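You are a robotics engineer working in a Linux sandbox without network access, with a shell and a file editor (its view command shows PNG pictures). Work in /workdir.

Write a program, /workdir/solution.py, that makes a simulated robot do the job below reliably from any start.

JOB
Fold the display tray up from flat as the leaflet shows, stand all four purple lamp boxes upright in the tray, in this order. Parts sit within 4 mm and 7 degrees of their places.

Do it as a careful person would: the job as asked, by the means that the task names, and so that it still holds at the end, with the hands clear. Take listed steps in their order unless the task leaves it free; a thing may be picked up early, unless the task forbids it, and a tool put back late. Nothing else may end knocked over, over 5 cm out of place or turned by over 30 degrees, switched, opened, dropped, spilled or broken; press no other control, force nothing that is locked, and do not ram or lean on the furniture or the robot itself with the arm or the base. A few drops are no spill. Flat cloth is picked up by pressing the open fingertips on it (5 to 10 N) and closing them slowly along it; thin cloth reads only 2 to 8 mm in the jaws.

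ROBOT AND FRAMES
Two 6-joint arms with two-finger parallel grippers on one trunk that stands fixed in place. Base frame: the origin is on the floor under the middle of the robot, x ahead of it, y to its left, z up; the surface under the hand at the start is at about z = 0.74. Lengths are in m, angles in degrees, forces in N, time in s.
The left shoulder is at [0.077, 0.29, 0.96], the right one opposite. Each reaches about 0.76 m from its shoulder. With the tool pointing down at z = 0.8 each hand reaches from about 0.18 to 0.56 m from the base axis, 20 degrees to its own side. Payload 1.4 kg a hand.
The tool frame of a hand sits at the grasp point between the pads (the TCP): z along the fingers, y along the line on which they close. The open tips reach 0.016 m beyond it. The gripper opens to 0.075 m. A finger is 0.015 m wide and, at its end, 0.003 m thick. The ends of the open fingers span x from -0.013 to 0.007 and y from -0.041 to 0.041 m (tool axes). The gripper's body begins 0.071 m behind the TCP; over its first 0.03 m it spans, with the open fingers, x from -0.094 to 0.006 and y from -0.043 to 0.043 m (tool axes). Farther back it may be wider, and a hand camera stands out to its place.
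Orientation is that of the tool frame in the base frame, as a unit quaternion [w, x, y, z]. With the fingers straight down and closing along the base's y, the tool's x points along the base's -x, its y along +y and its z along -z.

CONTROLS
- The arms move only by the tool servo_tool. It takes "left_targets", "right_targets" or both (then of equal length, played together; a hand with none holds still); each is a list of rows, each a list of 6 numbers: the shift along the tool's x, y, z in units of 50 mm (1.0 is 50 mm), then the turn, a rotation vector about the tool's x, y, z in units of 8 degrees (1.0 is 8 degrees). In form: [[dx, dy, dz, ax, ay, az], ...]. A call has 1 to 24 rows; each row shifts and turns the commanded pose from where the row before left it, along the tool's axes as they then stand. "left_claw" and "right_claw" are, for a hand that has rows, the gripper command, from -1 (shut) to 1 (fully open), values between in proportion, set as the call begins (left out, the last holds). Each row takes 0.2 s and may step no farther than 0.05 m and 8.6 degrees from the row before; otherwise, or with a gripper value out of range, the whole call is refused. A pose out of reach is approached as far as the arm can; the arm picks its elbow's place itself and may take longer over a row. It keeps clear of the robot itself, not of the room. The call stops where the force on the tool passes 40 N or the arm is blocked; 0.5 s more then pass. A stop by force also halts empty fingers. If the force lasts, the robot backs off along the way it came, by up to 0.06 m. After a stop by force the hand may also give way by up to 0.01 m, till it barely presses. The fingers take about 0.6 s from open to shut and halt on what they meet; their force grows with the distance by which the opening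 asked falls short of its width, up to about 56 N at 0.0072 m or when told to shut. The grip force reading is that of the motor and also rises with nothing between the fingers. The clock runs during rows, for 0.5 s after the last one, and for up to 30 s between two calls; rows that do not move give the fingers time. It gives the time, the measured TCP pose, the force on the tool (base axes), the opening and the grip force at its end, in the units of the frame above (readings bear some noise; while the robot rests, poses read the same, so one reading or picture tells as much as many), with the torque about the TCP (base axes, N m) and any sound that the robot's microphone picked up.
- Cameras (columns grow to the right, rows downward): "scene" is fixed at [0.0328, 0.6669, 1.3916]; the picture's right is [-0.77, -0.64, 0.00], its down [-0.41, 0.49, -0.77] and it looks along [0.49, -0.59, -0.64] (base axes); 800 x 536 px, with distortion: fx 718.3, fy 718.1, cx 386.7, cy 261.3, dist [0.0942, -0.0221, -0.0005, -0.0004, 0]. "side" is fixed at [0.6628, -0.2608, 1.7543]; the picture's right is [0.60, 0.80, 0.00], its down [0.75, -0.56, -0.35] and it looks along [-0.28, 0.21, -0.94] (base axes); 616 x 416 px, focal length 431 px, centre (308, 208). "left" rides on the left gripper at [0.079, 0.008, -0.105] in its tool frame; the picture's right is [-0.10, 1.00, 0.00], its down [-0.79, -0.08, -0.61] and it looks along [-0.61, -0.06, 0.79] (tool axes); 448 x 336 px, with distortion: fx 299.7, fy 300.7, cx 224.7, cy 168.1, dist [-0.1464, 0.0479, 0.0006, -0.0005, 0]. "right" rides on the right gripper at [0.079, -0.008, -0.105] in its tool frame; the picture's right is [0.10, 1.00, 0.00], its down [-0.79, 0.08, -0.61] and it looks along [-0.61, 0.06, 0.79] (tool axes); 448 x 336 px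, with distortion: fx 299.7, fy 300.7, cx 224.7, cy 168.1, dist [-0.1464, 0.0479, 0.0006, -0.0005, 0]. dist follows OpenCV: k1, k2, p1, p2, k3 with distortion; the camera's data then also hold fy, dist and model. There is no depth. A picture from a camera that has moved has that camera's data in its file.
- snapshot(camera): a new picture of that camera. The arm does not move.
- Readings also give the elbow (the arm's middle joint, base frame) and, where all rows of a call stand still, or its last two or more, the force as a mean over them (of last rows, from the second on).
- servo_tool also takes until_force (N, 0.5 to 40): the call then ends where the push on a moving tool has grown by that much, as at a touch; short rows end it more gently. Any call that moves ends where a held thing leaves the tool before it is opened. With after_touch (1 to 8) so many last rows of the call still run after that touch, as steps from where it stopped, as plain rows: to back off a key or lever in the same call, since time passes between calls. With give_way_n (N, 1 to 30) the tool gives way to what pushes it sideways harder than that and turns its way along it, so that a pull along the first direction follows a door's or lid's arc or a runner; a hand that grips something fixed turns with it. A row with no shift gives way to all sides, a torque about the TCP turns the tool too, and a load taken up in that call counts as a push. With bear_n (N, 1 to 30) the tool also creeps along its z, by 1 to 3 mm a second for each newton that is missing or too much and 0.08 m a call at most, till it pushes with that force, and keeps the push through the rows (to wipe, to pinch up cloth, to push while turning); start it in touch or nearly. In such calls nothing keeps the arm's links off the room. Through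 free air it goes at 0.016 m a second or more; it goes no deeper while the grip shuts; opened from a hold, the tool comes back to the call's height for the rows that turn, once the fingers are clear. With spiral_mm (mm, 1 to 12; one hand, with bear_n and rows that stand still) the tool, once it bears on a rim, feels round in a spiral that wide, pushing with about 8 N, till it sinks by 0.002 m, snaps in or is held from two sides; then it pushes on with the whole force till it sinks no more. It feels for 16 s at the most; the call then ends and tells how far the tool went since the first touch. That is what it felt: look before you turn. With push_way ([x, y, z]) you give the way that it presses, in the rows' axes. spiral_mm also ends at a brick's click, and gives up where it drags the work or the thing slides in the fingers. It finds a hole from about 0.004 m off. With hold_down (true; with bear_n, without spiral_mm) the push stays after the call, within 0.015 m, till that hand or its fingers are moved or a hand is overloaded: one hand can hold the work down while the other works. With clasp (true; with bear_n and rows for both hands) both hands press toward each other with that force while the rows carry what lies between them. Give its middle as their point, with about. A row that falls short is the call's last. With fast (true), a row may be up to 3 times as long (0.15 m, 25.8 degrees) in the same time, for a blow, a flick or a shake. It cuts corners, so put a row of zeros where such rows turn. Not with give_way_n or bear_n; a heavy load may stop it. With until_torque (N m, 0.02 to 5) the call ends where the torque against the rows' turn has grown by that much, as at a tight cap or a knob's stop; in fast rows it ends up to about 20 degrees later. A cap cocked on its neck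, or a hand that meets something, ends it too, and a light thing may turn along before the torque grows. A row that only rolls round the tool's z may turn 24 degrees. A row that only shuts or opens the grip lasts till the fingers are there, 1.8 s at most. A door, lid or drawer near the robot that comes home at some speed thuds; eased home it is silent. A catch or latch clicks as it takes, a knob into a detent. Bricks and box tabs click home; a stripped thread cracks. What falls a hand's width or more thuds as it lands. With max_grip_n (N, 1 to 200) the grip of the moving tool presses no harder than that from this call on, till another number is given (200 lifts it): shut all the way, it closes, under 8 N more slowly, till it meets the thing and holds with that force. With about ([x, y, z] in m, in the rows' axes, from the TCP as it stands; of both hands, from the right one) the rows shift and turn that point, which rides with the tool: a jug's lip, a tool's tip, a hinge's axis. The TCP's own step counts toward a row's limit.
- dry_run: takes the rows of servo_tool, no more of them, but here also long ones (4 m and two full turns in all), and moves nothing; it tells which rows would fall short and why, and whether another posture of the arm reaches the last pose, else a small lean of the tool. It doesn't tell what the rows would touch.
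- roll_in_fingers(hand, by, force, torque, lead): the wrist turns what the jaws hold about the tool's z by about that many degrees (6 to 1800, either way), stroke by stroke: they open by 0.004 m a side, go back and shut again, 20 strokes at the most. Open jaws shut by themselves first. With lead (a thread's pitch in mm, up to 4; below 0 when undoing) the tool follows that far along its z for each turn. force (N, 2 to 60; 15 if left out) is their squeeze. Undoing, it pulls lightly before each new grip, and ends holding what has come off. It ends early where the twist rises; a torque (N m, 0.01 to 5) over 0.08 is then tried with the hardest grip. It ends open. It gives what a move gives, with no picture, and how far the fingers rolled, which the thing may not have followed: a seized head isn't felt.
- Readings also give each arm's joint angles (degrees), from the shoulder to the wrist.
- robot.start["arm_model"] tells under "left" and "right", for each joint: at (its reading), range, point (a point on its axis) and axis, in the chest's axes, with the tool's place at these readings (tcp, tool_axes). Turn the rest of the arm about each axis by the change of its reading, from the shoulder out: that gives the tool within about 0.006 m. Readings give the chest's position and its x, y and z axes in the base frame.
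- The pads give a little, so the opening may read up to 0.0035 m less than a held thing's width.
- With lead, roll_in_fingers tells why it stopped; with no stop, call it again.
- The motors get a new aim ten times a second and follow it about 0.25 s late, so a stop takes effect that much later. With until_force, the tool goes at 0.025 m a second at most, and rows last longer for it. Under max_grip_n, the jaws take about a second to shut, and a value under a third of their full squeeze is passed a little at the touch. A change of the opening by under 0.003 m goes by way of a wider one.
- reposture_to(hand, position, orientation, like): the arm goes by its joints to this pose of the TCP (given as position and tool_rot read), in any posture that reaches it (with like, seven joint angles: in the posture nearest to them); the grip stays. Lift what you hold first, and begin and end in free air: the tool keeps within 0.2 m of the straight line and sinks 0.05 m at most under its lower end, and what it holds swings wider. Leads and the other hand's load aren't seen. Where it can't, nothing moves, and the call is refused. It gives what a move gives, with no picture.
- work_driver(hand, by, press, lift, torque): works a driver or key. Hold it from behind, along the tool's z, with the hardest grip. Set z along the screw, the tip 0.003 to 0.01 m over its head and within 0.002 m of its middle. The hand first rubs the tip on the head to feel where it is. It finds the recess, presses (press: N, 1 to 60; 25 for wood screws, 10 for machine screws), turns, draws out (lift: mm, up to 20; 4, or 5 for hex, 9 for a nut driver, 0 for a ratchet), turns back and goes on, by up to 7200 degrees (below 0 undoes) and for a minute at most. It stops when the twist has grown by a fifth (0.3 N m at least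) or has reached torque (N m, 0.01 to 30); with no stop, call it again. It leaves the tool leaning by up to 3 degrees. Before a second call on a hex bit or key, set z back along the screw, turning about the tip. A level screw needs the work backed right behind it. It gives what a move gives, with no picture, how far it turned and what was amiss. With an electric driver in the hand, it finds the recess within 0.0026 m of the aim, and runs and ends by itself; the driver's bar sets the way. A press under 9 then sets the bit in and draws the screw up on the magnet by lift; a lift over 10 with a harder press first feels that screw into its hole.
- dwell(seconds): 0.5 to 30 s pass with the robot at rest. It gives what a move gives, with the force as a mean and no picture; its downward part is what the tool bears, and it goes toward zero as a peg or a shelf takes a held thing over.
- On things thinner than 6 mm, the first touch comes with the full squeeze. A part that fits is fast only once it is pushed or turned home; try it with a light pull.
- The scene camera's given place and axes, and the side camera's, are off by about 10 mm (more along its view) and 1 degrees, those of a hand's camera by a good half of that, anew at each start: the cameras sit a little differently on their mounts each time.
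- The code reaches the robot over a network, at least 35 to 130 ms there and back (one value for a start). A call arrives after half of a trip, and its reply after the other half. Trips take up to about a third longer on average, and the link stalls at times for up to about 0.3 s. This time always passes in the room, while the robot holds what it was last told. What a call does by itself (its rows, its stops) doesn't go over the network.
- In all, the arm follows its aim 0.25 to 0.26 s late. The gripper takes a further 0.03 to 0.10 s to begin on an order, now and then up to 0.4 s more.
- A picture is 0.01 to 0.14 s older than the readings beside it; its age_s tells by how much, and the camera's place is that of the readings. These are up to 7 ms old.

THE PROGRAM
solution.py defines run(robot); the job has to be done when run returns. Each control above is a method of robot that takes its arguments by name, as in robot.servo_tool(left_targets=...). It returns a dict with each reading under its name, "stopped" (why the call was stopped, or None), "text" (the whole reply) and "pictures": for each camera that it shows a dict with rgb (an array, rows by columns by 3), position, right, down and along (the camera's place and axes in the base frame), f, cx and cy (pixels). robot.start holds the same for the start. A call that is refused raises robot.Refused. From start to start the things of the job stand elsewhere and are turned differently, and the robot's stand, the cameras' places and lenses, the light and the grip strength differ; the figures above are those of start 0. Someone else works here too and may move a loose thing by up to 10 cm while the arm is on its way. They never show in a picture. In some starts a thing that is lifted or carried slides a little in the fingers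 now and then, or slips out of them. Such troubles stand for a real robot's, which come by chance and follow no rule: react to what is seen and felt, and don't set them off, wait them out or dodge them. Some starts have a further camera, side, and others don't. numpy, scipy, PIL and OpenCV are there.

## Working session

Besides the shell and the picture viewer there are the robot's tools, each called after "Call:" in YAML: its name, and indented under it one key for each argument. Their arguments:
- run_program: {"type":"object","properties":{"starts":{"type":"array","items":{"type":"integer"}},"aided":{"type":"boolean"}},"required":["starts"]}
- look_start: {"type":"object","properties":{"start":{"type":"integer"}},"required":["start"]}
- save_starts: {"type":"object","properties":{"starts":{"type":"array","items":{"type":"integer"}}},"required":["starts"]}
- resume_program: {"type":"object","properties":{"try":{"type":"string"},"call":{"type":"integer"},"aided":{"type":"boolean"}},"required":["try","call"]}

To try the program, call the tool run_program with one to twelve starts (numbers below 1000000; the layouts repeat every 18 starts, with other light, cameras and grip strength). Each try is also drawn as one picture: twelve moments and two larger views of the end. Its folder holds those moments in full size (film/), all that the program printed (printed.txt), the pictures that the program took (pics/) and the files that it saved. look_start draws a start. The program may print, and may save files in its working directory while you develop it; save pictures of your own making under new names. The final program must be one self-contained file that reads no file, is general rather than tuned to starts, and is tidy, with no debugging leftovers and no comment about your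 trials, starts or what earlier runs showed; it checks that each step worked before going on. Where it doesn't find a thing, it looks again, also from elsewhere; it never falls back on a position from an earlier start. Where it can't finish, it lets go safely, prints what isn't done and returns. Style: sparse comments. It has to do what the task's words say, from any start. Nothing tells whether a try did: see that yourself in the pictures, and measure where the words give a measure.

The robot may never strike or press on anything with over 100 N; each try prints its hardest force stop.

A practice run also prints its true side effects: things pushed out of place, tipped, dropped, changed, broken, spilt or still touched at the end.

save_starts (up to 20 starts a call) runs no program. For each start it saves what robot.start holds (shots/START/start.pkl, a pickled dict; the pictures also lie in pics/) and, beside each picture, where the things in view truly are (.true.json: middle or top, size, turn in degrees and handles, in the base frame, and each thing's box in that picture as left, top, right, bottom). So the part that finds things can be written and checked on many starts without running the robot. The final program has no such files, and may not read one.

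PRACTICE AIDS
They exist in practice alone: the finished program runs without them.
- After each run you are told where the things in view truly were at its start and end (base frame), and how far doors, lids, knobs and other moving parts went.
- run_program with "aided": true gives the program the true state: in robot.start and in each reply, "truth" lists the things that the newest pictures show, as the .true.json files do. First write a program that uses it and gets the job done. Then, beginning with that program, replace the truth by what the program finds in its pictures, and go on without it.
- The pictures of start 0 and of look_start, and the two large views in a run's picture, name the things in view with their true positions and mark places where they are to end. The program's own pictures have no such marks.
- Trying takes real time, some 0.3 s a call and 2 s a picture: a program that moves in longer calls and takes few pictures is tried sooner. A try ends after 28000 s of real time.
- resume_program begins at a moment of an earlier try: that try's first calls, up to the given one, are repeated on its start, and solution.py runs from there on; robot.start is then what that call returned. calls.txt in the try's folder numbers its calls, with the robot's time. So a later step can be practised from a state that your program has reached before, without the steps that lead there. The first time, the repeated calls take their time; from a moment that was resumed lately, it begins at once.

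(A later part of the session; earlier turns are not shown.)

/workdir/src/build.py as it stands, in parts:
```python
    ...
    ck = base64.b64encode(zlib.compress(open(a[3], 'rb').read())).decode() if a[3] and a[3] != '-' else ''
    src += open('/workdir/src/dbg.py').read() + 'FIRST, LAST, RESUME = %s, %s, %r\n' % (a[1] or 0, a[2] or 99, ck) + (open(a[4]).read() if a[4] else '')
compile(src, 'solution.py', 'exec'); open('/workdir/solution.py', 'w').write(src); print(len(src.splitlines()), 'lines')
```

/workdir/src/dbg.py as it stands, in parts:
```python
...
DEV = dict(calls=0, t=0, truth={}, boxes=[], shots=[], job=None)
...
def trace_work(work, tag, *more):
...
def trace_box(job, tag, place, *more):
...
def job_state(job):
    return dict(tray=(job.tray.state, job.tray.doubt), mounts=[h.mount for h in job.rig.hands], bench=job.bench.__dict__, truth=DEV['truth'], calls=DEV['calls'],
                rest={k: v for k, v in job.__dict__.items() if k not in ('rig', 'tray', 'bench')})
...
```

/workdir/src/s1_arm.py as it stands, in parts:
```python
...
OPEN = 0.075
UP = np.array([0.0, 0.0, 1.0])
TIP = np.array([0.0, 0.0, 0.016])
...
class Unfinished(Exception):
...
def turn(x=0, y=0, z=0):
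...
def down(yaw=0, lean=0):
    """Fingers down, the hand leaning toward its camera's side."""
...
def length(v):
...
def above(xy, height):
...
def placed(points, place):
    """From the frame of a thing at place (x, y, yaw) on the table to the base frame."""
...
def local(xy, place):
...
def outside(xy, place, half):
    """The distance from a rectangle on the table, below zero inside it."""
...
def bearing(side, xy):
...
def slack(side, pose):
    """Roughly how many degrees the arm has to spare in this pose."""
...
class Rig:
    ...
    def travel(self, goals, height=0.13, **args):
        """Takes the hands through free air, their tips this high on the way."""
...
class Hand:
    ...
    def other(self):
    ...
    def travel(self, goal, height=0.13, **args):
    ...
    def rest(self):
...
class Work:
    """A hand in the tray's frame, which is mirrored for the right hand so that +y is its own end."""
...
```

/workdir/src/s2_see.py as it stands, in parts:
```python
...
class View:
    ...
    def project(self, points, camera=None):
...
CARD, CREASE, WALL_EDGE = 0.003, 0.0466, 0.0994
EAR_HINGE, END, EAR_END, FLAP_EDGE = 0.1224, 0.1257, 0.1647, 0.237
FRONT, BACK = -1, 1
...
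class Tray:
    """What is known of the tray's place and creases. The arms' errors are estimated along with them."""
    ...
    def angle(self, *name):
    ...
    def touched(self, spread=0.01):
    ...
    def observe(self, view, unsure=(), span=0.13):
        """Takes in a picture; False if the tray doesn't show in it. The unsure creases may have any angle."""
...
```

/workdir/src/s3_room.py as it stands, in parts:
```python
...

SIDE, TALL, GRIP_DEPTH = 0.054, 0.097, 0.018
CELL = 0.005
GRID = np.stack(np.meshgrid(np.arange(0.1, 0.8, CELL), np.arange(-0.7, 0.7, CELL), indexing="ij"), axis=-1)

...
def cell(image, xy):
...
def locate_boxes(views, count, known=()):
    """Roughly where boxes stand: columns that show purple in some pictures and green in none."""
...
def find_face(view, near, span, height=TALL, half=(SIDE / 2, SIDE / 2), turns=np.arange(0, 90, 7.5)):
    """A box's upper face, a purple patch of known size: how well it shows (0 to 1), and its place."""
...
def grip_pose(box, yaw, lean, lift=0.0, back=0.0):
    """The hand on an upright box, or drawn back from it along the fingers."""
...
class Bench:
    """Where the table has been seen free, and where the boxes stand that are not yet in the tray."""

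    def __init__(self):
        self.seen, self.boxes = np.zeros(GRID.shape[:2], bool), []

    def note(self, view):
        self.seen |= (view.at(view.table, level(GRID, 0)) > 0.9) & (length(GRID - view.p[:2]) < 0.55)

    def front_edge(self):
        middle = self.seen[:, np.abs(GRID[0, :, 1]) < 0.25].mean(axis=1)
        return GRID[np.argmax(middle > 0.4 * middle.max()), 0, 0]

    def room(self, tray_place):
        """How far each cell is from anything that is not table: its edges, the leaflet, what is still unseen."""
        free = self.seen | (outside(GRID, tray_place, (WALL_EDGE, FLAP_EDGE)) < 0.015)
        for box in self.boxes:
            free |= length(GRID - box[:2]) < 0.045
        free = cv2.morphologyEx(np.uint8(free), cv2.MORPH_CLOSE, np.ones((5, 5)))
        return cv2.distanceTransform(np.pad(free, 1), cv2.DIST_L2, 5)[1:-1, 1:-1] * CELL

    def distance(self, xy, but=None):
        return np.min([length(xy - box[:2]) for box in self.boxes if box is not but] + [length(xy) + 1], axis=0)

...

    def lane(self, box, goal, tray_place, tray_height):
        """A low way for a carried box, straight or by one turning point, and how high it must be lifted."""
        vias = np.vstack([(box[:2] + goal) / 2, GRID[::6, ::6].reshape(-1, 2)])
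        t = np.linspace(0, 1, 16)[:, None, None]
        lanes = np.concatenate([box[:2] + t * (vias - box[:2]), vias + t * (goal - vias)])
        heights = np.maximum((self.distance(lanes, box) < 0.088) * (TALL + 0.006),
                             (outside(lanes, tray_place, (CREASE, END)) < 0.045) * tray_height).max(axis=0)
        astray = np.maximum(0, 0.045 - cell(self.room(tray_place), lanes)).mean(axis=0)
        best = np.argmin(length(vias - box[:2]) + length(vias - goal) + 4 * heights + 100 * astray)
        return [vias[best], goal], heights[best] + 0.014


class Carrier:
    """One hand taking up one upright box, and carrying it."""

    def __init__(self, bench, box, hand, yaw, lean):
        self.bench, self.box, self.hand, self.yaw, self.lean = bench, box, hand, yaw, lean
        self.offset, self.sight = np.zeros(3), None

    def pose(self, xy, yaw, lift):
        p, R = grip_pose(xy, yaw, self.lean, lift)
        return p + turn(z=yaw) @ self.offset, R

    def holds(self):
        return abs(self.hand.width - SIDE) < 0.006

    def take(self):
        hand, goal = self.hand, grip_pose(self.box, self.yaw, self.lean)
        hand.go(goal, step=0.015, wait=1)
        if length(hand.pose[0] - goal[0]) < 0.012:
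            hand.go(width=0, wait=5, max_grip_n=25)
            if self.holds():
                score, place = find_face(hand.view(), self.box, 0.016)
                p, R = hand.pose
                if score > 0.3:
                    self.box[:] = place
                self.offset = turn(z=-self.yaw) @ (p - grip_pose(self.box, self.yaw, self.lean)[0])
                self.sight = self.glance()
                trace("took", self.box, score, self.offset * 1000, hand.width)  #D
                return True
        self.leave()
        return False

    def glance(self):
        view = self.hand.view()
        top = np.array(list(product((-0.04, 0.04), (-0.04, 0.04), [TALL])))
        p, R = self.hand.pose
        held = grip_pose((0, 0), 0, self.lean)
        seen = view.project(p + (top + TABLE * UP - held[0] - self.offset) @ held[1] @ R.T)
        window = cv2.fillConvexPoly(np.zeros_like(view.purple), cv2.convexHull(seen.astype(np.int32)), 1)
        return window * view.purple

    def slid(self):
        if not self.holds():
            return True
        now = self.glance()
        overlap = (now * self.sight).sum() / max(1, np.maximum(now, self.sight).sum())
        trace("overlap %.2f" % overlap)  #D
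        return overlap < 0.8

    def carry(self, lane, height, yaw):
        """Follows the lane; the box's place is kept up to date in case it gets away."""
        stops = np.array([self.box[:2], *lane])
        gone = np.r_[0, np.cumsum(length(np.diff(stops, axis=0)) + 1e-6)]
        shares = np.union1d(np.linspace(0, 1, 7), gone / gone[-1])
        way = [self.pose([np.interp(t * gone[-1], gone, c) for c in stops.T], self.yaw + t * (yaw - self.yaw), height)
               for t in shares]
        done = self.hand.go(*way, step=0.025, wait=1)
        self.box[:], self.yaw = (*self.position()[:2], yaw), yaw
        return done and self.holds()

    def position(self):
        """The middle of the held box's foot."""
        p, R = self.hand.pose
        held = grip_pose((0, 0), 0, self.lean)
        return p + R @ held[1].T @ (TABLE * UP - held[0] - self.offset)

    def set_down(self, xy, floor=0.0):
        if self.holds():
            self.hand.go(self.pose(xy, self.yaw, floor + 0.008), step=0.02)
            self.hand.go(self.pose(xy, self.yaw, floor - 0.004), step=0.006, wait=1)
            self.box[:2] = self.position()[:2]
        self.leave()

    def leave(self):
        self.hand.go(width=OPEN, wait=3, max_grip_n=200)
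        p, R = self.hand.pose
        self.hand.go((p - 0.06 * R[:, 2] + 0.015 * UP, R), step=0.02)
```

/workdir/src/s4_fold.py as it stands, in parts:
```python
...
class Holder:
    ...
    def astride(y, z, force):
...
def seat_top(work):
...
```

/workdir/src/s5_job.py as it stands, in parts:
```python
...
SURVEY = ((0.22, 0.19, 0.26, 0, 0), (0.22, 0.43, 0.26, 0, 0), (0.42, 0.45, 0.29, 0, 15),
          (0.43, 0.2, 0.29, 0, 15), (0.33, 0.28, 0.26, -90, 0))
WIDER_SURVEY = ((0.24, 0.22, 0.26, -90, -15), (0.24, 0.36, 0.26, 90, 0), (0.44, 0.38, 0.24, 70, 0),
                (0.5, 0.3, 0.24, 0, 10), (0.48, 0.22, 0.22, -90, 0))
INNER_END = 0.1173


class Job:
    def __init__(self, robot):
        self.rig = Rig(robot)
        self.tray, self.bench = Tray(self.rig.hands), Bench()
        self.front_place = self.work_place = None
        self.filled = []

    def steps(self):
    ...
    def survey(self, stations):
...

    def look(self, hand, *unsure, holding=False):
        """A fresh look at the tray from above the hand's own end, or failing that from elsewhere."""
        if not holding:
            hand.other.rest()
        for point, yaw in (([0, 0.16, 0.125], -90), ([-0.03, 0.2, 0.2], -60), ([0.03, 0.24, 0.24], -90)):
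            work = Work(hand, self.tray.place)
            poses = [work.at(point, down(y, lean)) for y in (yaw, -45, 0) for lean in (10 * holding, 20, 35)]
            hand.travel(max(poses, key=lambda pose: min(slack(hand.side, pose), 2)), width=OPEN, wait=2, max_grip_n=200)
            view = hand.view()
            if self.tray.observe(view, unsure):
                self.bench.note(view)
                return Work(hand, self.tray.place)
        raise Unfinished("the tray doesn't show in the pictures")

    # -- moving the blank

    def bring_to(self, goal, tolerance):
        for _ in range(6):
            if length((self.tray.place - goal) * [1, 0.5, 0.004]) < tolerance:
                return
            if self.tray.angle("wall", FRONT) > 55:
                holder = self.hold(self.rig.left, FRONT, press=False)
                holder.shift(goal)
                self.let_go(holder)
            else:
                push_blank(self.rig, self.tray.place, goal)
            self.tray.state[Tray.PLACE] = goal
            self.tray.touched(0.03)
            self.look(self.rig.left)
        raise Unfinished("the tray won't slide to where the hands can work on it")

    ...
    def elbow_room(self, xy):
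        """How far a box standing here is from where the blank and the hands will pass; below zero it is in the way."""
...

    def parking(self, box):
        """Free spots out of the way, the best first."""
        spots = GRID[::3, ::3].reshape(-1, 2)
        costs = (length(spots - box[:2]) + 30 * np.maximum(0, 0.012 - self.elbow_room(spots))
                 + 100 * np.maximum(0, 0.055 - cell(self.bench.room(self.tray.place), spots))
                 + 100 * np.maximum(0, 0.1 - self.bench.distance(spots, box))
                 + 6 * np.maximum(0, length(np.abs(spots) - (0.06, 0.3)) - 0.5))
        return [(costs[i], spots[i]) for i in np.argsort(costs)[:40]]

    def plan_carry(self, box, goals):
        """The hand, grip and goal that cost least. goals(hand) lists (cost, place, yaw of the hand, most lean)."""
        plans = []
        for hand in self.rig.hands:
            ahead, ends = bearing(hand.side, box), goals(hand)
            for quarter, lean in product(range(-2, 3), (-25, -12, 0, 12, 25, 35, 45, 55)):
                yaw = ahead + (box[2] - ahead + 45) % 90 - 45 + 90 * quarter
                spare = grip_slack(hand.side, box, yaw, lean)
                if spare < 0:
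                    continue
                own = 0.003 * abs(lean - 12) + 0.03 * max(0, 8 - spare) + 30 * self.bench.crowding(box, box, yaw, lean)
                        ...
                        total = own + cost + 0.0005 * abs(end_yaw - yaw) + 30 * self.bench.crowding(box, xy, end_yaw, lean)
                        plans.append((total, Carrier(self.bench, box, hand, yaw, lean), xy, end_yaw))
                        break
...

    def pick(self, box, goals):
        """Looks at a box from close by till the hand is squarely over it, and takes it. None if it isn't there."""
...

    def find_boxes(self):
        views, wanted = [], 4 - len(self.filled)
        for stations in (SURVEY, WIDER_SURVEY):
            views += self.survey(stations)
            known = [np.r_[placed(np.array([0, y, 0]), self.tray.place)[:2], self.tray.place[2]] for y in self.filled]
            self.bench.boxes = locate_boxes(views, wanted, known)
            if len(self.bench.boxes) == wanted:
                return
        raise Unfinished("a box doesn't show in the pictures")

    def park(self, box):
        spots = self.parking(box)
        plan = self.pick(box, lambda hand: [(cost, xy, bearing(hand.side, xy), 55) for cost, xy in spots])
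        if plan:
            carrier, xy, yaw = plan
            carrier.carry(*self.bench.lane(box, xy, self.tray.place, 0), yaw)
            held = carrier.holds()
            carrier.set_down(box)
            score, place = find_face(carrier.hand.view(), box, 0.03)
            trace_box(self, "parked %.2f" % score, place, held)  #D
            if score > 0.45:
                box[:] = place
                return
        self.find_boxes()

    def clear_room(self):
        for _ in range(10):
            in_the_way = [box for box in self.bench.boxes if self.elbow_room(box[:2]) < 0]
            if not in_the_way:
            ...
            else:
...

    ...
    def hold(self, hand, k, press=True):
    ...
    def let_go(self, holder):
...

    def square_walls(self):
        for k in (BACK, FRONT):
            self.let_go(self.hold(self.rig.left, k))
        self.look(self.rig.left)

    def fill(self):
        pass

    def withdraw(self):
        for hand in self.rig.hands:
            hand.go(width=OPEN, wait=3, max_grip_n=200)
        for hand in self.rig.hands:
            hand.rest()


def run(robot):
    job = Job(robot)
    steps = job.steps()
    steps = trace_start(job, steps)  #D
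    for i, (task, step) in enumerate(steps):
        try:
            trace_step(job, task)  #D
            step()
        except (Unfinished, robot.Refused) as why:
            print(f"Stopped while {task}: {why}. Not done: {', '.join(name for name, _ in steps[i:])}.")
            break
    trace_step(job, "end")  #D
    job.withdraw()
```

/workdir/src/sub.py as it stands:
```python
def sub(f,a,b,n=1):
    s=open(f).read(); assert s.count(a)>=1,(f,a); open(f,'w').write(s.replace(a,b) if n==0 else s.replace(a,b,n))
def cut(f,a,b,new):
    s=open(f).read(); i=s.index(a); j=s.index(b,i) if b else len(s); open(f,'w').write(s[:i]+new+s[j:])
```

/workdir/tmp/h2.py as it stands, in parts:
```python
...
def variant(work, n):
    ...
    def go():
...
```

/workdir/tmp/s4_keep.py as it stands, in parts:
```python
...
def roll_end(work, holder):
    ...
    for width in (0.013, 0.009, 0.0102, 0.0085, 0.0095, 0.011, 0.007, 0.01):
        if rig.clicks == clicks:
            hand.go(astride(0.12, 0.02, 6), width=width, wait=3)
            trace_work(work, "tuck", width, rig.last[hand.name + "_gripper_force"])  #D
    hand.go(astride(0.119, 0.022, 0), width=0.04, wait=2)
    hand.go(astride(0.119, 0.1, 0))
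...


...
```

```bash
cd /workdir; grep -E "TK|off|seat|EXTRA|STOP|REACH" runs/043_start0/log.txt | cut -c1-200 | sed 's/T\[.*//'
```

```text
249/488 TK [ -4.1 116.6  20.8] [-3.  1. -0.] w 13.6 g 6 | 89.2 73.2 99.5 off 13.4
250/490 TK clamp [ -4.2 118.1  20.7] [ 0.  0. -0.] w 8.6 g 29 | 90.0 68.3 111.7 off 6.4
251/491 TK open [ -4.6 117.3  22.8] [1. 0. 3.] w 12.8 g 1 | 89.5 68.2 106.0 off 11.8
252/493 TK grip 10 [ -4.6 118.1  23. ] [-1.  1.  0.] w 9.0 g 14 | 90.0 69.6 110.4 off 6.5
253/494 TK drag 10 [ -4.1 118.4  21. ] [-2.  0. -7.] w 9.0 g 14 | 90.0 69.7 110.4 off 6.4
254/495 TK drag 18 [ -4.2 119.1  19.7] [ -0.   1. -14.] w 9.0 g 14 | 90.0 69.8 110.2 off 6.5
255/496   EXTRA heard click
255/496 TK drag 25 [ -4.4 119.5  16.8] [  2.   1. -19.] w 9.2 g 12 | 89.6 81.1 99.3 off 6.4
256/498 TK less [ -4.3 118.1  19.4] [ 2. -1. -5.] w 9.2 g 12 | 89.6 81.1 99.3 off 6.4
257/499 TK open [ -4.  118.4  16. ] [ 1. -1. -2.] w 14.2 g 0 | 89.5 80.2 98.9 off 7.6
259/501 off r [ -6.1 120.9  96.2] F [ 0 -1  1] w 40.2 | bw=81 fw=90 lbe=83 lfe=85 rbe=89 rfe=89 riw=99 row=90 rwt=80 
268/516 seat r [  1.7 123.9  58.2] F [-2  0  0] w 0.0 0 | bw=81 fw=91 lbe=83 lfe=85 rbe=89 rfe=89 riw=99 row=90 rwt=80 
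269/517 seat r [  1.5 123.3  57.6] F [ 0 -1 -3] w 0.0 3 | bw=81 fw=91 lbe=83 lfe=85 rbe=89 rfe=89 riw=99 row=90 rwt=80 
270/518 seat r [  1.5 122.8  56.7] F [-1 -1 -6] w 0.0 6 | bw=81 fw=91 lbe=83 lfe=85 rbe=90 rfe=89 riw=99 row=90 rwt=80 
271/519 seat r [  1.2 122.7  55.7] F [ 2  0 -9] w 0.0 9 | bw=81 fw=91 lbe=83 lfe=85 rbe=90 rfe=89 riw=98 row=90 rwt=81 
272/520 seat r [  1.2 122.7  55.2] F [ -2   1 -13] w 0.0 12 | bw=81 fw=91 lbe=83 lfe=85 rbe=90 rfe=89 riw=97 row=90 rwt=82 
273/521 seat r [  1.1 123.1  54.6] F [  0   0 -14] w 0.0 16 | bw=81 fw=91 lbe=83 lfe=85 rbe=90 rfe=89 riw=96 row=90 rwt=83 
274/522 seat r [  0.9 123.   53.7] F [  2  -1 -18] w 0.0 20 | bw=82 fw=91 lbe=83 lfe=85 rbe=90 rfe=89 riw=94 row=90 rwt=86 
275/524 seat off r [  0.3 124.9  87. ] F [-4  3  1] w 0.0 | bw=82 fw=91 lbe=83 lfe=85 rbe=89 rfe=89 riw=93 row=90 rwt=86 
296/554   STOP stopped in row 4 (left hand): the held thing left the tool; the commanded pose is now the measured one
296/554 TK [ -4.9 120.2  20.7] [-2.  1.  3.] w 12.4 g 2 | 89.5 70.7 104.8 off 10.7
297/556 TK clamp [ -5.6 121.6  21. ] [ 2. -1.  0.] w 8.8 g 23 | 90.1 68.2 111.8 off 6.4
298/557 TK open [ -5.8 120.5  22.3] [0. 0. 3.] w 12.8 g 1 | 89.5 70.1 104.4 off 11.6
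299/558 TK grip 10 [ -6.  122.   23.2] [-0.  0.  0.] w 8.8 g 19 | 90.1 69.8 110.3 off 6.4
300/559 TK drag 10 [ -6.1 121.2  21.6] [-1. -0. -7.] w 8.8 g 19 | 90.1 69.9 110.2 off 6.4
301/560 TK drag 18 [ -5.7 122.2  20.9] [ -1.   1. -15.] w 8.8 g 19 | 90.0 70.0 110.1 off 6.4
302/561 TK drag 25 [ -5.8 122.5  20.1] [ -1.   1. -22.] w 9.0 g 19 | 90.0 73.4 106.8 off 6.4
303/562   EXTRA heard click
303/562 TK drag 30 [ -6.  122.5  19.1] [  0.   0. -25.] w 9.0 g 20 | 90.0 80.6 99.9 off 6.3
304/563 TK less [ -5.9 120.8  20.5] [-0. -0. -6.] w 9.0 g 20 | 90.0 80.7 99.8 off 6.3
305/565 TK open [ -5.6 121.3  20.9] [ 0.  0. -0.] w 14.0 g 0 | 89.5 79.7 99.4 off 7.6
307/567 off l [ -7.7 121.1  96.1] F [-1  0  1] w 40.0 | bw=82 fw=90 lbe=89 lfe=89 liw=99 low=90 lwt=80 rbe=89 rfe=89 riw=94 row=89 rwt=86 
318/584 seat l [  2.  123.8  59. ] F [ 1 -1 -3] w 0.0 0 | bw=82 fw=91 lbe=89 lfe=89 liw=99 low=90 lwt=80 rbe=89 rfe=89 riw=94 row=90 rwt=86 
319/585 seat l [  1.6 123.6  58.6] F [ 1 -1 -4] w 0.0 3 | bw=82 fw=91 lbe=89 lfe=89 liw=99 low=90 lwt=80 rbe=89 rfe=89 riw=94 row=90 rwt=86 
320/586 seat l [  1.7 123.5  58.2] F [ 1  0 -8] w 0.0 6 | bw=82 fw=91 lbe=89 lfe=89 liw=99 low=90 lwt=80 rbe=89 rfe=89 riw=94 row=90 rwt=86 
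321/587 seat l [  1.2 122.9  57.2] F [  0  -1 -10] w 0.0 9 | bw=82 fw=91 lbe=89 lfe=89 liw=95 low=90 lwt=84 rbe=89 rfe=89 riw=94 row=90 rwt=86 
322/588 seat l [  1.1 122.9  56.9] F [  0   0 -12] w 0.0 12 | bw=82 fw=91 lbe=89 lfe=89 liw=93 low=90 lwt=86 rbe=89 rfe=89 riw=94 row=90 rwt=86 
323/589 seat l [  1.3 122.6  56.3] F [  1   0 -16] w 0.0 16 | bw=82 fw=91 lbe=89 lfe=89 liw=92 low=90 lwt=87 rbe=89 rfe=89 riw=94 row=90 rwt=86 
324/590 seat l [  1.1 123.2  56.2] F [ -1   0 -20] w 0.0 20 | bw=82 fw=91 lbe=89 lfe=89 liw=91 low=90 lwt=88 rbe=89 rfe=89 riw=94 row=90 rwt=86 
325/591 seat off l [ -1.2 126.9  86.7] F [ 0 -1  2] w 0.0 | bw=82 fw=91 lbe=89 lfe=89 liw=91 low=90 lwt=88 rbe=89 rfe=89 riw=94 row=90 rwt=86 
```

```bash
cd /workdir/src; ls ../runs | tail -4; sed -n '/^def roll_end/,$p' s4_fold.py; grep -E "fit|hold|released|tilt|lift" ../runs/043_start0/log.txt | cut -c1-260 | tail -16
```

```text
040_start0
041_start0
042_start0
043_start0
def roll_end(work, holder):
    """Lifts an end flap, rolls it over the ears and pinches it till its tab clicks."""
    hand, rig, x = work.hand, work.hand.rig, -0.005

    def tilted(lean):
        return turn(x=-lean) @ down()

    def under(angle, lean, force):
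        a, e = np.radians([angle, 110 - lean])
        point = [x, END + 0.002 + 0.114 * np.cos(a) - 0.028 * np.cos(e), 0.0015 + 0.114 * np.sin(a) - 0.028 * np.sin(e)]
        return work.at(point, tilted(lean), force * np.array([0, -np.sin(a + 0.6), np.cos(a + 0.6)]))

    def push(y, z, inward, downward):
        return work.at([x, y, z], down(), [0, -inward, -downward], TIP - [0, 0.025, 0])

    def astride(y, z, force):
        return work.at([x, y, z], down(), -force * UP)

    hand.travel(work.at([x, 0.26, 0.09], tilted(25)), width=0, max_grip_n=200)
    hand.go(work.at([x, 0.26, 0.014], tilted(45)))
    holder.tip_up()
    hand.go(work.at([x, 0.222, 0.014], tilted(45)), step=0.02)
    rig.play({hand: [under(24, 45, 1), under(28, 45, 1), under(32, 44, 1.5), under(36, 42, 1.5)],
              holder.hand: holder.pressing()}, step=0.015)
    trace_work(work, "lift")  #D
    hand.go(under(48, 34, 2), under(60, 24, 2), under(72, 12, 2), step=0.015)
    trace_work(work, "raise")  #D
    hand.go(push(0.14, 0.088, 2, 0), width=0.05, step=0.015)
    for point in ((0.115, 0.088, 3, 0), (0.097, 0.078, 3, 2), (0.086, 0.062, 2, 3), (0.085, 0.045, 0, 4)):
        hand.go(push(*point), step=0.01)
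        trace_work(work, "roll")  #D
    clicks = rig.clicks
    for y, z, width in ((0.113, 0.028, 0.034), (0.12, 0.02, 0.022)):
        hand.go(astride(y, z, 4), width=width, step=0.01)
        trace_work(work, "tuck")  #D
    variant(work, DEV['variant'])
    hand.go(astride(0.12, 0.016, 2), width=0.04, wait=2)
    hand.go(astride(0.119, 0.1, 0))
    trace_work(work, "off")  #D
    return rig.clicks > clicks


def seat_top(work):
    hand, R = work.hand, down(-90)
    hand.travel(work.at([0, 0.124, 0.065], R), 0.09, width=0, max_grip_n=200)
    hand.go(*[work.at([0, 0.124, 0.055], R, -f * UP) for f in (0, 4, 8, 14, 20)], step=0.008, wait=2)
    trace_work(work, "seat")  #D
    hand.go(work.at([0, 0.124, 0.09], R))


229/459 fit l sur 0 hits 160 sh 0.94 fw=85 lfe=83 rfe=87 bw=81 lbe=87 rbe=88 [0.379 -0.009 1.4] | bw=81 fw=84 lbe=83 lfe=85 rbe=86 rfe=91 T[0.384, 0.001, 3, 0]
232/464 hold l [-49.2  37.1  15.8] F [  1  -1 -18] w 2.0 | bw=81 fw=89 lbe=83 lfe=85 rbe=86 rfe=91 T[0.382, 0.002, 3, 0]
235/467 fit r sur 0 hits 136 sh 0.95 fw=90 lfe=83 rfe=88 bw=81 lbe=87 rbe=88 [0.377 -0.008 1.3] | bw=81 fw=89 lbe=83 lfe=85 rbe=86 rfe=91 T[0.382, 0.002, 3, 0]
238/475 tilt l [-45.2  40.   33.5] F [-3  3  1] w 2.0 | bw=81 fw=88 lbe=83 lfe=85 low=5 rbe=86 rfe=91 T[0.383, 0.006, 3, 8]
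240/478 lift r [ -7.3 207.   42.5] F [-1 -1  1] w 0.0 | bw=81 fw=90 lbe=83 lfe=85 rbe=86 rfe=91 riw=9 row=22 rwt=10 T[0.383, 0.007, 4, 0]
263/508 released l [-47.7  65.3 114.5] F [0 0 2] w 44.8 | bw=81 fw=91 lbe=83 lfe=85 rbe=89 rfe=89 riw=99 row=90 rwt=80 T[0.384, 0.007, 4, 0]
266/513 fit r sur 4 hits 137 sh 0.96 fw=93 lfe=84 rfe=88 bw=81 lbe=87 rbe=88 row=90 rwt=90 riw=90 [0.378 -0.004 2.0] | bw=81 fw=91 lbe=83 lfe=85 rbe=89 rfe=89 riw=99 row=90 rwt=80 T[0.384, 0.007, 4, 0]
277/525 fit r sur 3 hits 134 sh 0.97 fw=93 lfe=84 rfe=88 bw=81 lbe=87 rbe=88 row=90 rwt=90 riw=90 [0.379 -0.006 1.9] | bw=82 fw=91 lbe=83 lfe=85 rbe=89 rfe=89 riw=93 row=90 rwt=86 T[0.384, 0.007, 4, 0]
280/530 hold r [-50.   37.5  13.8] F [ -2   1 -18] w 2.0 | bw=82 fw=91 lbe=83 lfe=85 rbe=89 rfe=89 riw=93 row=89 rwt=86 T[0.382, 0.007, 4, 1]
282/532 fit l sur 1 hits 130 sh 0.96 fw=91 lfe=84 rfe=88 bw=81 lbe=87 rbe=88 row=90 rwt=90 riw=90 [0.376 -0.007 2.0] | bw=82 fw=91 lbe=83 lfe=85 rbe=89 rfe=89 riw=93 row=89 rwt=86 T[0.382, 0.007, 4, 1]
285/540 tilt r [-45.7  38.6  29.8] F [-2  2  1] w 2.0 | bw=82 fw=91 lbe=83 lfe=85 rbe=89 rfe=89 riw=93 row=89 rwt=86 T[0.385, 0.007, 4, 7]
287/543 lift l [ -6.7 206.7  42.9] F [-2 -1  2] w 0.0 | bw=82 fw=91 lbe=83 lfe=85 liw=9 low=25 lwt=10 rbe=89 rfe=89 riw=93 row=89 rwt=86 T[0.386, 0.005, 3, 1]
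312/575 released r [-51.8  65.5 109.3] F [1 0 2] w 44.8 | bw=82 fw=91 lbe=89 lfe=89 liw=99 low=90 lwt=80 rbe=89 rfe=89 riw=94 row=90 rwt=86 T[0.386, 0.005, 3, 0]
316/581 fit l sur 4 hits 109 sh 0.95 fw=93 lfe=83 rfe=88 bw=81 lbe=87 rbe=88 low=91 lwt=90 liw=90 row=90 rwt=90 riw=90 [0.380 -0.006 1.6] | bw=82 fw=91 lbe=89 lfe=89 liw=99 low=90 lwt=80 rbe=89 rfe=89 riw=94 row=90 rwt=86 T[0.386, 0.005, 3, 0]
```

View /workdir/runs/043_start0/film.png

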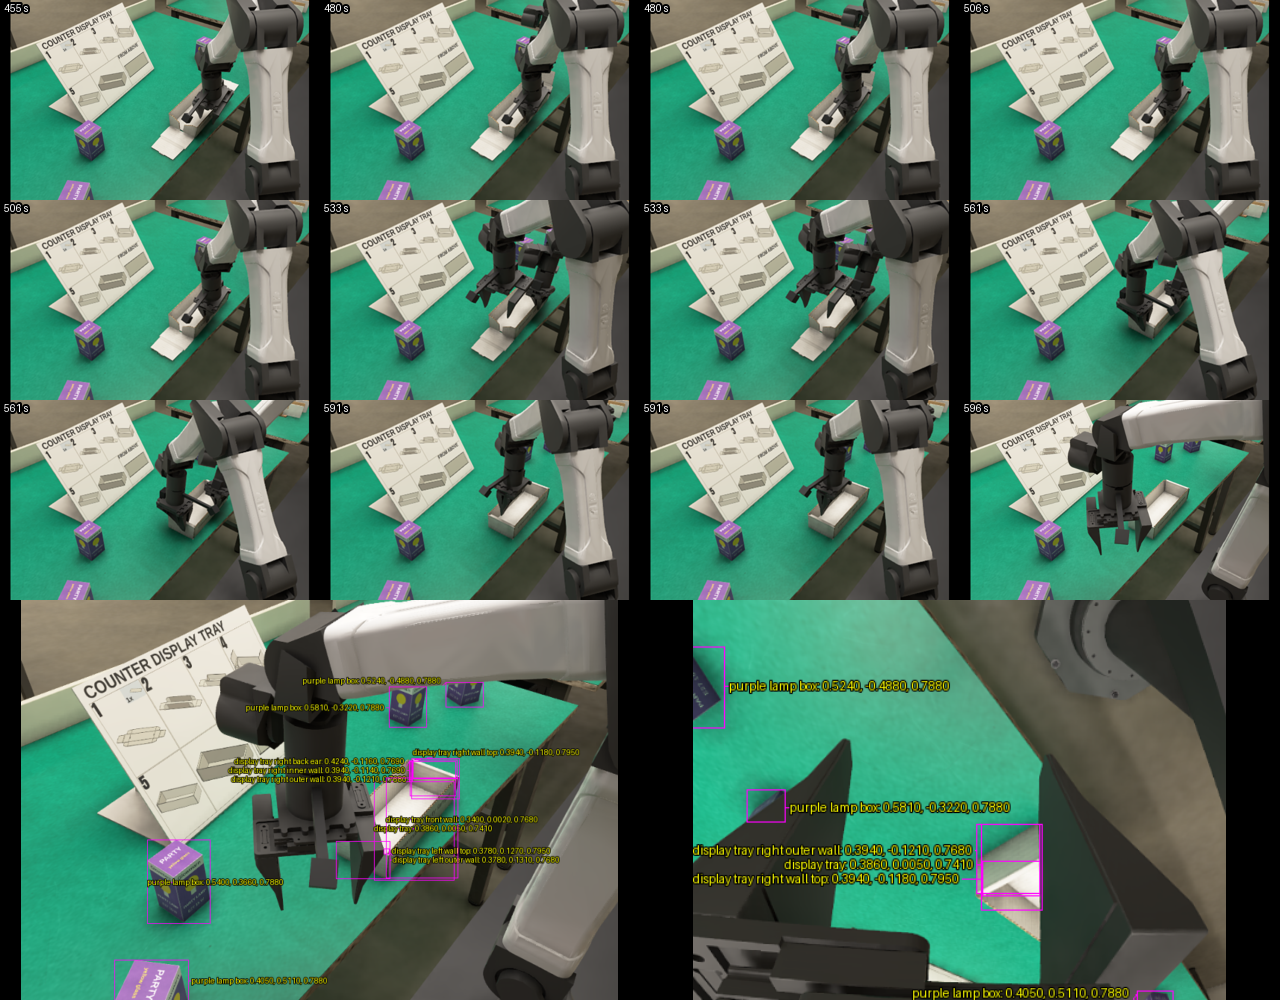

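```bash
cd /workdir/src; cat > /workdir/tmp/ed.py <<'E'
import sys; sys.path.insert(0,'/workdir/src')
from sub import *
f='/workdir/src/s4_fold.py'
cut(f,'''    variant(work, DEV''','''    trace_work(work, "off")''','''    for width in (0.013, 0.006):
        hand.go(astride(0.12, 0.026, 2), width=width, wait=3)
    trace_work(work, "clamp")  #D
    # Gripped lightly, the fingers slide down the outer wall and draw the inner one into its slot.
    for grip in (10, 8, 14, 6):
        if rig.clicks == clicks:
            hand.go(astride(0.12, 0.03, 0), width=0.013, wait=2, max_grip_n=200)
            hand.go(width=0, wait=2, max_grip_n=grip)
        for force in (18, 25, 30, 34):
            if rig.clicks == clicks and work.point()[2] > 0.014:
                hand.go(astride(0.12, 0.026, force), wait=1)
                trace_work(work, "drag", grip, force, rig.last[hand.name + "_gripper_force"])  #D
        hand.go(astride(0.12, 0.018, 2))
        if rig.clicks > clicks:
            break
    hand.go(width=0.04, wait=2, max_grip_n=200)
    hand.go(astride(0.12, 0.1, 0))
''')
sub(f,'''        if rig.clicks == clicks:
            hand.go(astride(0.12, 0.03, 0), width=0.013, wait=2, max_grip_n=200)
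            hand.go(width=0, wait=2, max_grip_n=grip)
''','''        hand.go(astride(0.12, 0.03, 0), width=0.013, wait=2, max_grip_n=200)
        hand.go(width=0, wait=2, max_grip_n=grip)
''')
cut(f,'def seat_top',None,'''def seat_top(work):
    hand, R, spot = work.hand, down(-90), TIP - [0.003, 0, 0]
    hand.travel(work.at([0, 0.122, 0.066], R, spot=spot), 0.09, width=0, max_grip_n=200)
    hand.go(*[work.at([0, 0.122, 0.055], R, -f * UP, spot) for f in (0, 4, 8, 14, 20, 26)], step=0.008, wait=3)
    trace_work(work, "seat")  #D
    hand.go(work.at([0, 0.122, 0.09], R, spot=spot), step=0.02)


''')

f='/workdir/src/s3_room.py'
sub(f,'''    """Where the table has been seen free, and where the boxes stand that are not yet in the tray."""

    def __init__(self):
        self.seen, self.boxes = np.zeros(GRID.shape[:2], bool), []
''','''    """Where the table has been seen free, and where the boxes stand: loose ones, and those in the tray."""

    def __init__(self, tray):
        self.tray, self.seen, self.boxes, self.filled = tray, np.zeros(GRID.shape[:2], bool), [], []

    def in_tray(self, along):
        return np.r_[placed(np.array([0, along, 0]), self.tray.place)[:2], self.tray.place[2]]

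    def stowed(self):
        return [self.in_tray(along) for along in self.filled]

    def slot(self, side):
        """Where along the tray a box from this side is let down, and where it is then slid to."""
        stops = sorted([-INNER_END - SIDE / 2, *self.filled, INNER_END + SIDE / 2])
        low, high = max(zip(stops, stops[1:]), key=lambda gap: gap[1] - gap[0])
        tight = high - SIDE if side > 0 else low + SIDE
        play = min(0.011, (high - low) / 2 - SIDE)
        return tight - side * play, tight - side * (play if len(self.filled) == 3 else 0.001)
''')
sub(f,'def room(self, tray_place):','def room(self):')
sub(f,'outside(GRID, tray_place, (WALL_EDGE, FLAP_EDGE))','outside(GRID, self.tray.place, (WALL_EDGE, FLAP_EDGE))')
sub(f,'''        return np.min([length(xy - box[:2]) for box in self.boxes if box is not but] + [length(xy) + 1], axis=0)''',
'''        others = [box for box in self.boxes if box is not but] + self.stowed()
        return np.min([length(xy - box[:2]) for box in others], axis=0)''')
sub(f,'SIDE, TALL, GRIP_DEPTH = 0.054, 0.097, 0.018\n','SIDE, TALL, GRIP_DEPTH = 0.054, 0.097, 0.018\nINNER_END, RIM = 0.1173, 0.056\n')
cut(f,'    def lane(','class Carrier','''    def lane(self, box, goal):
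        """A way for a carried box, straight or by one turning point, no higher than it need be: rows of x, y, lift."""
        vias = np.vstack([(box[:2] + goal) / 2, GRID[::6, ::6].reshape(-1, 2)])
        t = np.linspace(0, 1, 16)[:, None, None]
        lanes = np.concatenate([box[:2] + t * (vias - box[:2]), vias + t[1:] * (goal - vias)])
        rim = RIM if self.tray.angle("wall", FRONT) > 45 else 0
        lifts = np.maximum((self.distance(lanes, box) < 0.088) * (TALL + 0.006),
                           (outside(lanes, self.tray.place, (CREASE, END)) < 0.06) * rim)
        astray = np.maximum(0, 0.045 - cell(self.room(), lanes)).mean(axis=0)
        best = np.argmin(length(vias - box[:2]) + length(vias - goal) + 4 * lifts.max(axis=0) + 100 * astray)
        lifts = np.lib.stride_tricks.sliding_window_view(np.pad(lifts[:, best], 1), 3).max(axis=1)
        return np.c_[lanes[:, best], lifts + 0.016]


''')
cut(f,'class Carrier',None,'''class Carrier:
    """One hand taking up one upright box, and carrying it."""

    def __init__(self, box, hand, yaw, lean):
        self.box, self.hand, self.yaw, self.lean = box, hand, yaw, lean
        self.offset, self.trim, self.sight = np.zeros(3), np.zeros(3), None

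    def pose(self, xy, yaw, lift):
        p, R = grip_pose(xy, yaw, self.lean, lift)
        return p + turn(z=yaw) @ self.offset + self.trim, R

    def position(self, height=0.0):
        """Where the held box's axis is, this far above its foot."""
        (p, R), (q, Q) = self.hand.pose, grip_pose((0, 0), 0, self.lean)
        return p + R @ Q.T @ (above((0, 0), height) - q - self.offset)

    def holds(self):
        return abs(self.hand.width - SIDE) < 0.006

    def take(self):
        hand, goal = self.hand, grip_pose(self.box, self.yaw, self.lean)
        hand.go(goal, step=0.015, wait=1)
        if length(hand.pose[0] - goal[0]) < 0.012:
            hand.go(width=0, wait=3, max_grip_n=25)
            if self.holds():
                view = hand.view()
                score, place = find_face(view, self.box, 0.016)
                if score > 0.3:
                    self.box[:] = place
                    self.offset = turn(z=-self.yaw) @ (hand.pose[0] - grip_pose(self.box, self.yaw, self.lean)[0])
                    lid = placed(np.array(list(product((-0.02, 0.02), (-0.02, 0.02), [TALL]))), self.box)
                    u, v, w, h = cv2.boundingRect(np.maximum(view.project(lid), 0).astype(np.int32))
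                    self.sight = np.array([u, v]), view.light[v:v + h, u:u + w]
                    trace_box(None, "took %.2f" % score, self.box, self.offset * 1000, hand.width)  #D
                    return True
        self.leave()
        return False

    def steady(self):
        """Whether the box's lid still shows where it did when the box was taken."""
        if not self.holds():
            return False
        corner, lid = self.sight
        _, likeness, _, at = cv2.minMaxLoc(cv2.matchTemplate(self.hand.view().light, lid, cv2.TM_CCOEFF_NORMED))
        trace_box(None, "steady %.2f %s" % (likeness, at - corner), np.r_[self.position(TALL / 2)[:2], self.yaw], "z %.3f" % self.position(TALL / 2)[2])  #D
        return likeness > 0.5 and length(at - corner) < 7

    def carry(self, lane, yaw):
        """The box's place is kept up to date in case it gets away."""
        way = [self.pose(row, heading, row[2]) for row, heading in zip(lane, np.linspace(self.yaw, yaw, len(lane)))]
        keep = [0, *(i for i in range(1, len(lane) - 1) if i % 3 == 0 or np.ptp(lane[i - 1:i + 2, 2])), -1]
        done = self.hand.go(*[way[i] for i in keep], step=0.025, wait=1)
        self.box[:], self.yaw = (*self.position()[:2], yaw), yaw
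        return done and self.holds()

    def reach(self, xy, lift):
        """A slow move, of which the soft arm's miss is taken off the next; False if something is in the way."""
        done = self.hand.go(self.pose(xy, self.yaw, lift), step=0.01, wait=1)
        miss = above(xy, lift) - self.position()
        self.trim[:2] = np.clip(self.trim[:2] + 0.8 * miss[:2], -0.008, 0.008)
        self.box[:2] = self.position()[:2]
        trace_box(None, "reach %.3f" % lift, self.box, (miss * 1000).round(1))  #D
        return done and self.holds() and miss[2] > -0.008

    def set_down(self, xy, floor=0.0):
        if self.holds():
            self.hand.go(self.pose(xy, self.yaw, floor + 0.008), step=0.02)
            self.reach(xy, floor - 0.004)
        self.leave()

    def leave(self):
        self.hand.go(width=OPEN, wait=3, max_grip_n=200)
        p, R = self.hand.pose
        self.hand.go((p - 0.06 * R[:, 2] + 0.015 * UP, R), step=0.02, wait=1)


''')

f='/workdir/src/s5_job.py'
sub(f,'INNER_END = 0.1173\n','LOOKOUTS = (((0, 0.16, 0.125), -90), ((-0.03, 0.2, 0.2), -60), ((0.03, 0.24, 0.24), -90))\n')
sub(f,'''        self.tray, self.bench = Tray(self.rig.hands), Bench()
        self.front_place = self.work_place = None
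        self.filled = []
''','''        self.tray = Tray(self.rig.hands)
        self.bench = Bench(self.tray)
        self.front_place = self.work_place = None
''')
cut(f,'    def look(','    # -- moving the blank','''    def glimpse(self, hand, point, yaw, lean, unsure=()):
        work = Work(hand, self.tray.place)
        poses = [work.at(point, down(*angles)) for angles in product((yaw, -45, 0), (lean, 20, 35))]
        hand.travel(max(poses, key=lambda pose: min(slack(hand.side, pose), 2)), width=OPEN, wait=2, max_grip_n=200)
        view = hand.view()
        self.bench.note(view)
        return self.tray.observe(view, unsure)

    def look(self, hand, *unsure, holding=False):
        """A fresh look at the tray from above the hand's own end, or failing that from elsewhere."""
        if not holding:
            hand.other.rest()
        for point, yaw in LOOKOUTS:
            if self.glimpse(hand, point, yaw, 10 * holding, unsure):
                return Work(hand, self.tray.place)
        raise Unfinished("the tray doesn't show in the pictures")

''')
cut(f,'    def parking(','    def plan_carry','''    def spots(self, box, cost):
        """Goals for a box on free table, the cheapest first."""
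        spots = GRID[::3, ::3].reshape(-1, 2)
        costs = (cost(spots) + 100 * np.maximum(0, 0.055 - cell(self.bench.room(), spots))
                 + 100 * np.maximum(0, 0.1 - self.bench.distance(spots, box))
                 + 6 * np.maximum(0, length(np.abs(spots) - (0.06, 0.3)) - 0.5))
        return lambda hand: [(costs[i], spots[i], bearing(hand.side, spots[i]), 55) for i in np.argsort(costs)[:40]]

''')
sub(f,'Carrier(self.bench, box, hand, yaw, lean)','Carrier(box, hand, yaw, lean)')
cut(f,'    def find_boxes(','    def clear_room','''    def find_boxes(self):
        views, wanted = [], 4 - len(self.bench.filled)
        for stations in (SURVEY, WIDER_SURVEY):
            views += self.survey(stations)
            self.bench.boxes = locate_boxes(views, wanted, self.bench.stowed())
            if len(self.bench.boxes) == wanted:
                return
        raise Unfinished("a box doesn't show in the pictures")

    def put_on_table(self, carrier, xy, yaw):
        box = carrier.box
        if carrier.holds():
            carrier.carry(self.bench.lane(box, xy), yaw)
        carrier.set_down(box[:2].copy())
        score, place = find_face(carrier.hand.view(), box, 0.03)
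        trace_box(self, "parked %.2f" % score, place)  #D
        box[:] = place
        if score < 0.45:
            self.find_boxes()

    def park(self, box):
        plan = self.pick(box, self.spots(box, lambda xy: length(xy - box[:2]) + 30 * np.maximum(0, 0.012 - self.elbow_room(xy))))
        if plan:
            self.put_on_table(*plan)
        else:
            self.find_boxes()

''')
sub(f,'''            self.let_go(holder)
            seat_top(self.look(hand))
''','''            self.let_go(holder)
''')
cut(f,'    def square_walls(','    def withdraw','''    def square_walls(self):
        hand = self.rig.left
        for k in (BACK, FRONT):
            for attempt in range(4):
                self.look(hand, ("wall", k))
                if abs(self.tray.angle("wall", k) - 90.5) < 3.5:
                    break
                self.let_go(self.hold(hand, k))
            else:
                raise Unfinished("a long wall won't stay upright")
        for hand in self.rig.hands:
            seat_top(self.look(hand))
            self.tray.touched(0.003)

    # -- filling

    def fill(self):
        for _ in range(16):
            self.stow(min(self.bench.boxes, key=lambda box: length(box[:2] - self.tray.place[:2])))
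            if len(self.bench.filled) == 4:
                return
        raise Unfinished(f"only {len(self.bench.filled)} of the four are in")

    def stow(self, box):
        """Takes a box to the tray or, if it can only be gripped at too much of a slant for that, nearer to it."""
        bench, tray = self.bench, self.tray
        self.look(self.rig.left if box[1] > 0 else self.rig.right)
        nearer = self.spots(box, lambda xy: 1 + length(np.abs(xy) - (0.4, 0.3)) + 0.2 * length(xy - box[:2])
                            + 100 * np.maximum(0, 0.09 - outside(xy, tray.place, (CREASE, END))))
        plan = self.pick(box, lambda hand: [(0, bench.in_tray(bench.slot(hand.side)[0])[:2],
                                             tray.place[2] - 90 * hand.side, 25), *nearer(hand)])
        if not plan:
            return self.find_boxes()
        carrier, xy, yaw = plan
        home = box[:2].copy(), carrier.yaw
        if outside(xy, tray.place, (CREASE, END)) > 0:
            return self.put_on_table(*plan)
        lane = bench.lane(box, xy)
        if not (carrier.carry(lane, yaw) and self.let_down(carrier, lane[-1, 2])):
            return self.put_on_table(carrier, *home)
        tray.touched(0.004)
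        score, place = find_face(carrier.hand.view(), box, 0.012, TALL + CARD, turns=(-4, 0, 4))
        trace_box(self, "stowed %.2f" % score, place, local(place[:2], tray.place), local(box[:2], tray.place))  #D
        bench.boxes = [other for other in bench.boxes if other is not box]
        bench.filled.append(local(box[:2], tray.place)[1])

    def let_down(self, carrier, lift):
        """Lowers a box into its slot by stages, so that it can't come down hard on a rim or a neighbour."""
        bench, side = self.bench, carrier.hand.side
        self.glimpse(carrier.hand.other, (0, 0.31, 0.17), -90, 12)
        entry, goal = (bench.in_tray(along)[:2] for along in bench.slot(side))
        if length(entry - carrier.box[:2]) > 0.015 or not carrier.steady():
            return False
        stages = [lift, *(z for z in (TALL + 0.01, TALL - 0.012, RIM + 0.008, RIM - 0.016, 0.012) if z < lift)]
        if not (all(carrier.reach(entry, z) for z in stages) and carrier.reach(goal, 0.008)):
            if carrier.holds():
                carrier.reach(entry, lift)
            return False
        carrier.reach(goal, CARD - 0.004)
        carrier.leave()
        return True

''')
f='/workdir/src/dbg.py'
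sub(f,"bench=job.bench.__dict__,","bench={k: v for k, v in job.bench.__dict__.items() if k != 'tray'},")
E
python3 /workdir/tmp/ed.py; grep -n "tray_place\|self.filled" s*.py | grep -v "s3_room" ; python3 build.py dev 5 8 ../runs/040_start0/ck_locking_the_end.pkl
```

```text
1474 lines
```

Call:
resume_program:
  try: "040_start0"
  call: 226
  aided: true

```text
start 0: the program ran to its end; ended at 754 s after 199 calls; force stops 0; side effects: none; picture: runs/044_start0/film.png
truly, at the start (base frame, m): display tray middle [0.508, -0.009, 0.741], turned -76.0 degrees; purple lamp box middle [0.39, 0.394, 0.788], turned 158.0 degrees; purple lamp box middle [0.54, 0.366, 0.788], turned -86.0 degrees; purple lamp box middle [0.357, -0.145, 0.788], turned -62.0 degrees; purple lamp box middle [0.511, -0.41, 0.788], turned -73.0 degrees; display tray left front ear middle [0.403, 0.111, 0.741], turned to 0.0 degrees (shut 90.0, open 0.0); display tray left wall top middle [0.462, 0.168, 0.741], turned to -0.0 degrees (shut 90.0, open 0.0); display tray left outer wall middle [0.47, 0.139, 0.741], turned to 0.0 degrees (shut 90.0, open 0.0); display tray left inner wall middle [0.455, 0.196, 0.741], turned to -0.0 degrees (shut 90.0, open 0.0); display tray front wall middle [0.437, -0.027, 0.741], turned to -0.0 degrees (shut 90.0, open 0.0); display tray right front ear middle [0.474, -0.165, 0.741], turned to 0.0 degrees (shut 90.0, open 0.0); display tray left back ear middle [0.542, 0.146, 0.741], turned to 0.0 degrees (shut 90.0, open 0.0); display tray right outer wall middle [0.545, -0.157, 0.741], turned to 0.0 degrees (shut 90.0, open 0.0); display tray right wall top middle [0.553, -0.186, 0.741], turned to -0.0 degrees (shut 90.0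, open 0.0); display tray back wall middle [0.578, 0.009, 0.741], turned to -0.0 degrees (shut 90.0, open 0.0); display tray right inner wall middle [0.56, -0.214, 0.741], turned to -0.0 degrees (shut 90.0, open 0.0)
truly, at the end (base frame, m): display tray middle [0.388, -0.002, 0.741], turned -86.0 degrees; purple lamp box middle [0.383, 0.026, 0.791], turned 94.0 degrees; purple lamp box middle [0.38, 0.087, 0.791], turned -87.0 degrees; purple lamp box middle [0.395, -0.091, 0.791], turned 4.0 degrees; purple lamp box middle [0.391, -0.036, 0.791], turned 4.0 degrees; display tray right wall top middle [0.395, -0.124, 0.795], turned to 89.0 degrees (shut 90.0, open 0.0); display tray right front ear middle [0.369, -0.126, 0.766], turned to 89.4 degrees (shut 90.0, open 0.0); display tray right outer wall middle [0.395, -0.127, 0.768], turned to 89.5 degrees (shut 90.0, open 0.0); display tray right inner wall middle [0.395, -0.12, 0.769], turned to 90.3 degrees (shut 90.0, open 0.0); display tray left wall top middle [0.38, 0.121, 0.795], turned to 89.5 degrees (shut 90.0, open 0.0); display tray right back ear middle [0.421, -0.122, 0.766], turned to 89.4 degrees (shut 90.0, open 0.0); display tray left front ear middle [0.354, 0.119, 0.766], turned to 89.4 degrees (shut 90.0, open 0.0); display tray left outer wall middle [0.38, 0.124, 0.768], turned to 89.5 degrees (shut 90.0, open 0.0); display tray left inner wall middle [0.38, 0.117, 0.769], turned to 89.7 degrees (shut 90.0, open 0.0); display tray left back ear middle [0.406, 0.122, 0.766], turned to 89.4 degrees (shut 90.0, open 0.0); display tray front wall middle [0.342, -0.004, 0.768], turned to 91.4 degrees (shut 90.0, open 0.0)
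truly, parts that move: display tray left front ear turns from 90 (shut) to 0 (open) degrees: 0 at the start, 0 to 90.2 on the way, 89.4 at the end; display tray left wall top turns from 90 (shut) to 0 (open) degrees: -0 at the start, -0 to 89.6 on the way, 89.5 at the end; display tray left outer wall turns from 90 (shut) to 0 (open) degrees: 0 at the start, 0 to 90.5 on the way, 89.5 at the end; display tray left inner wall turns from 90 (shut) to 0 (open) degrees: -0 at the start, -0 to 112.4 on the way, 89.7 at the end; display tray front wall turns from 90 (shut) to 0 (open) degrees: -0 at the start, -0 to 91.4 on the way, 91.4 at the end; display tray right front ear turns from 90 (shut) to 0 (open) degrees: 0 at the start, 0 to 90.8 on the way, 89.4 at the end; display tray left back ear turns from 90 (shut) to 0 (open) degrees: 0 at the start, 0 to 90.2 on the way, 89.4 at the end; display tray right outer wall turns from 90 (shut) to 0 (open) degrees: 0 at the start, 0 to 90.5 on the way, 89.5 at the end
```

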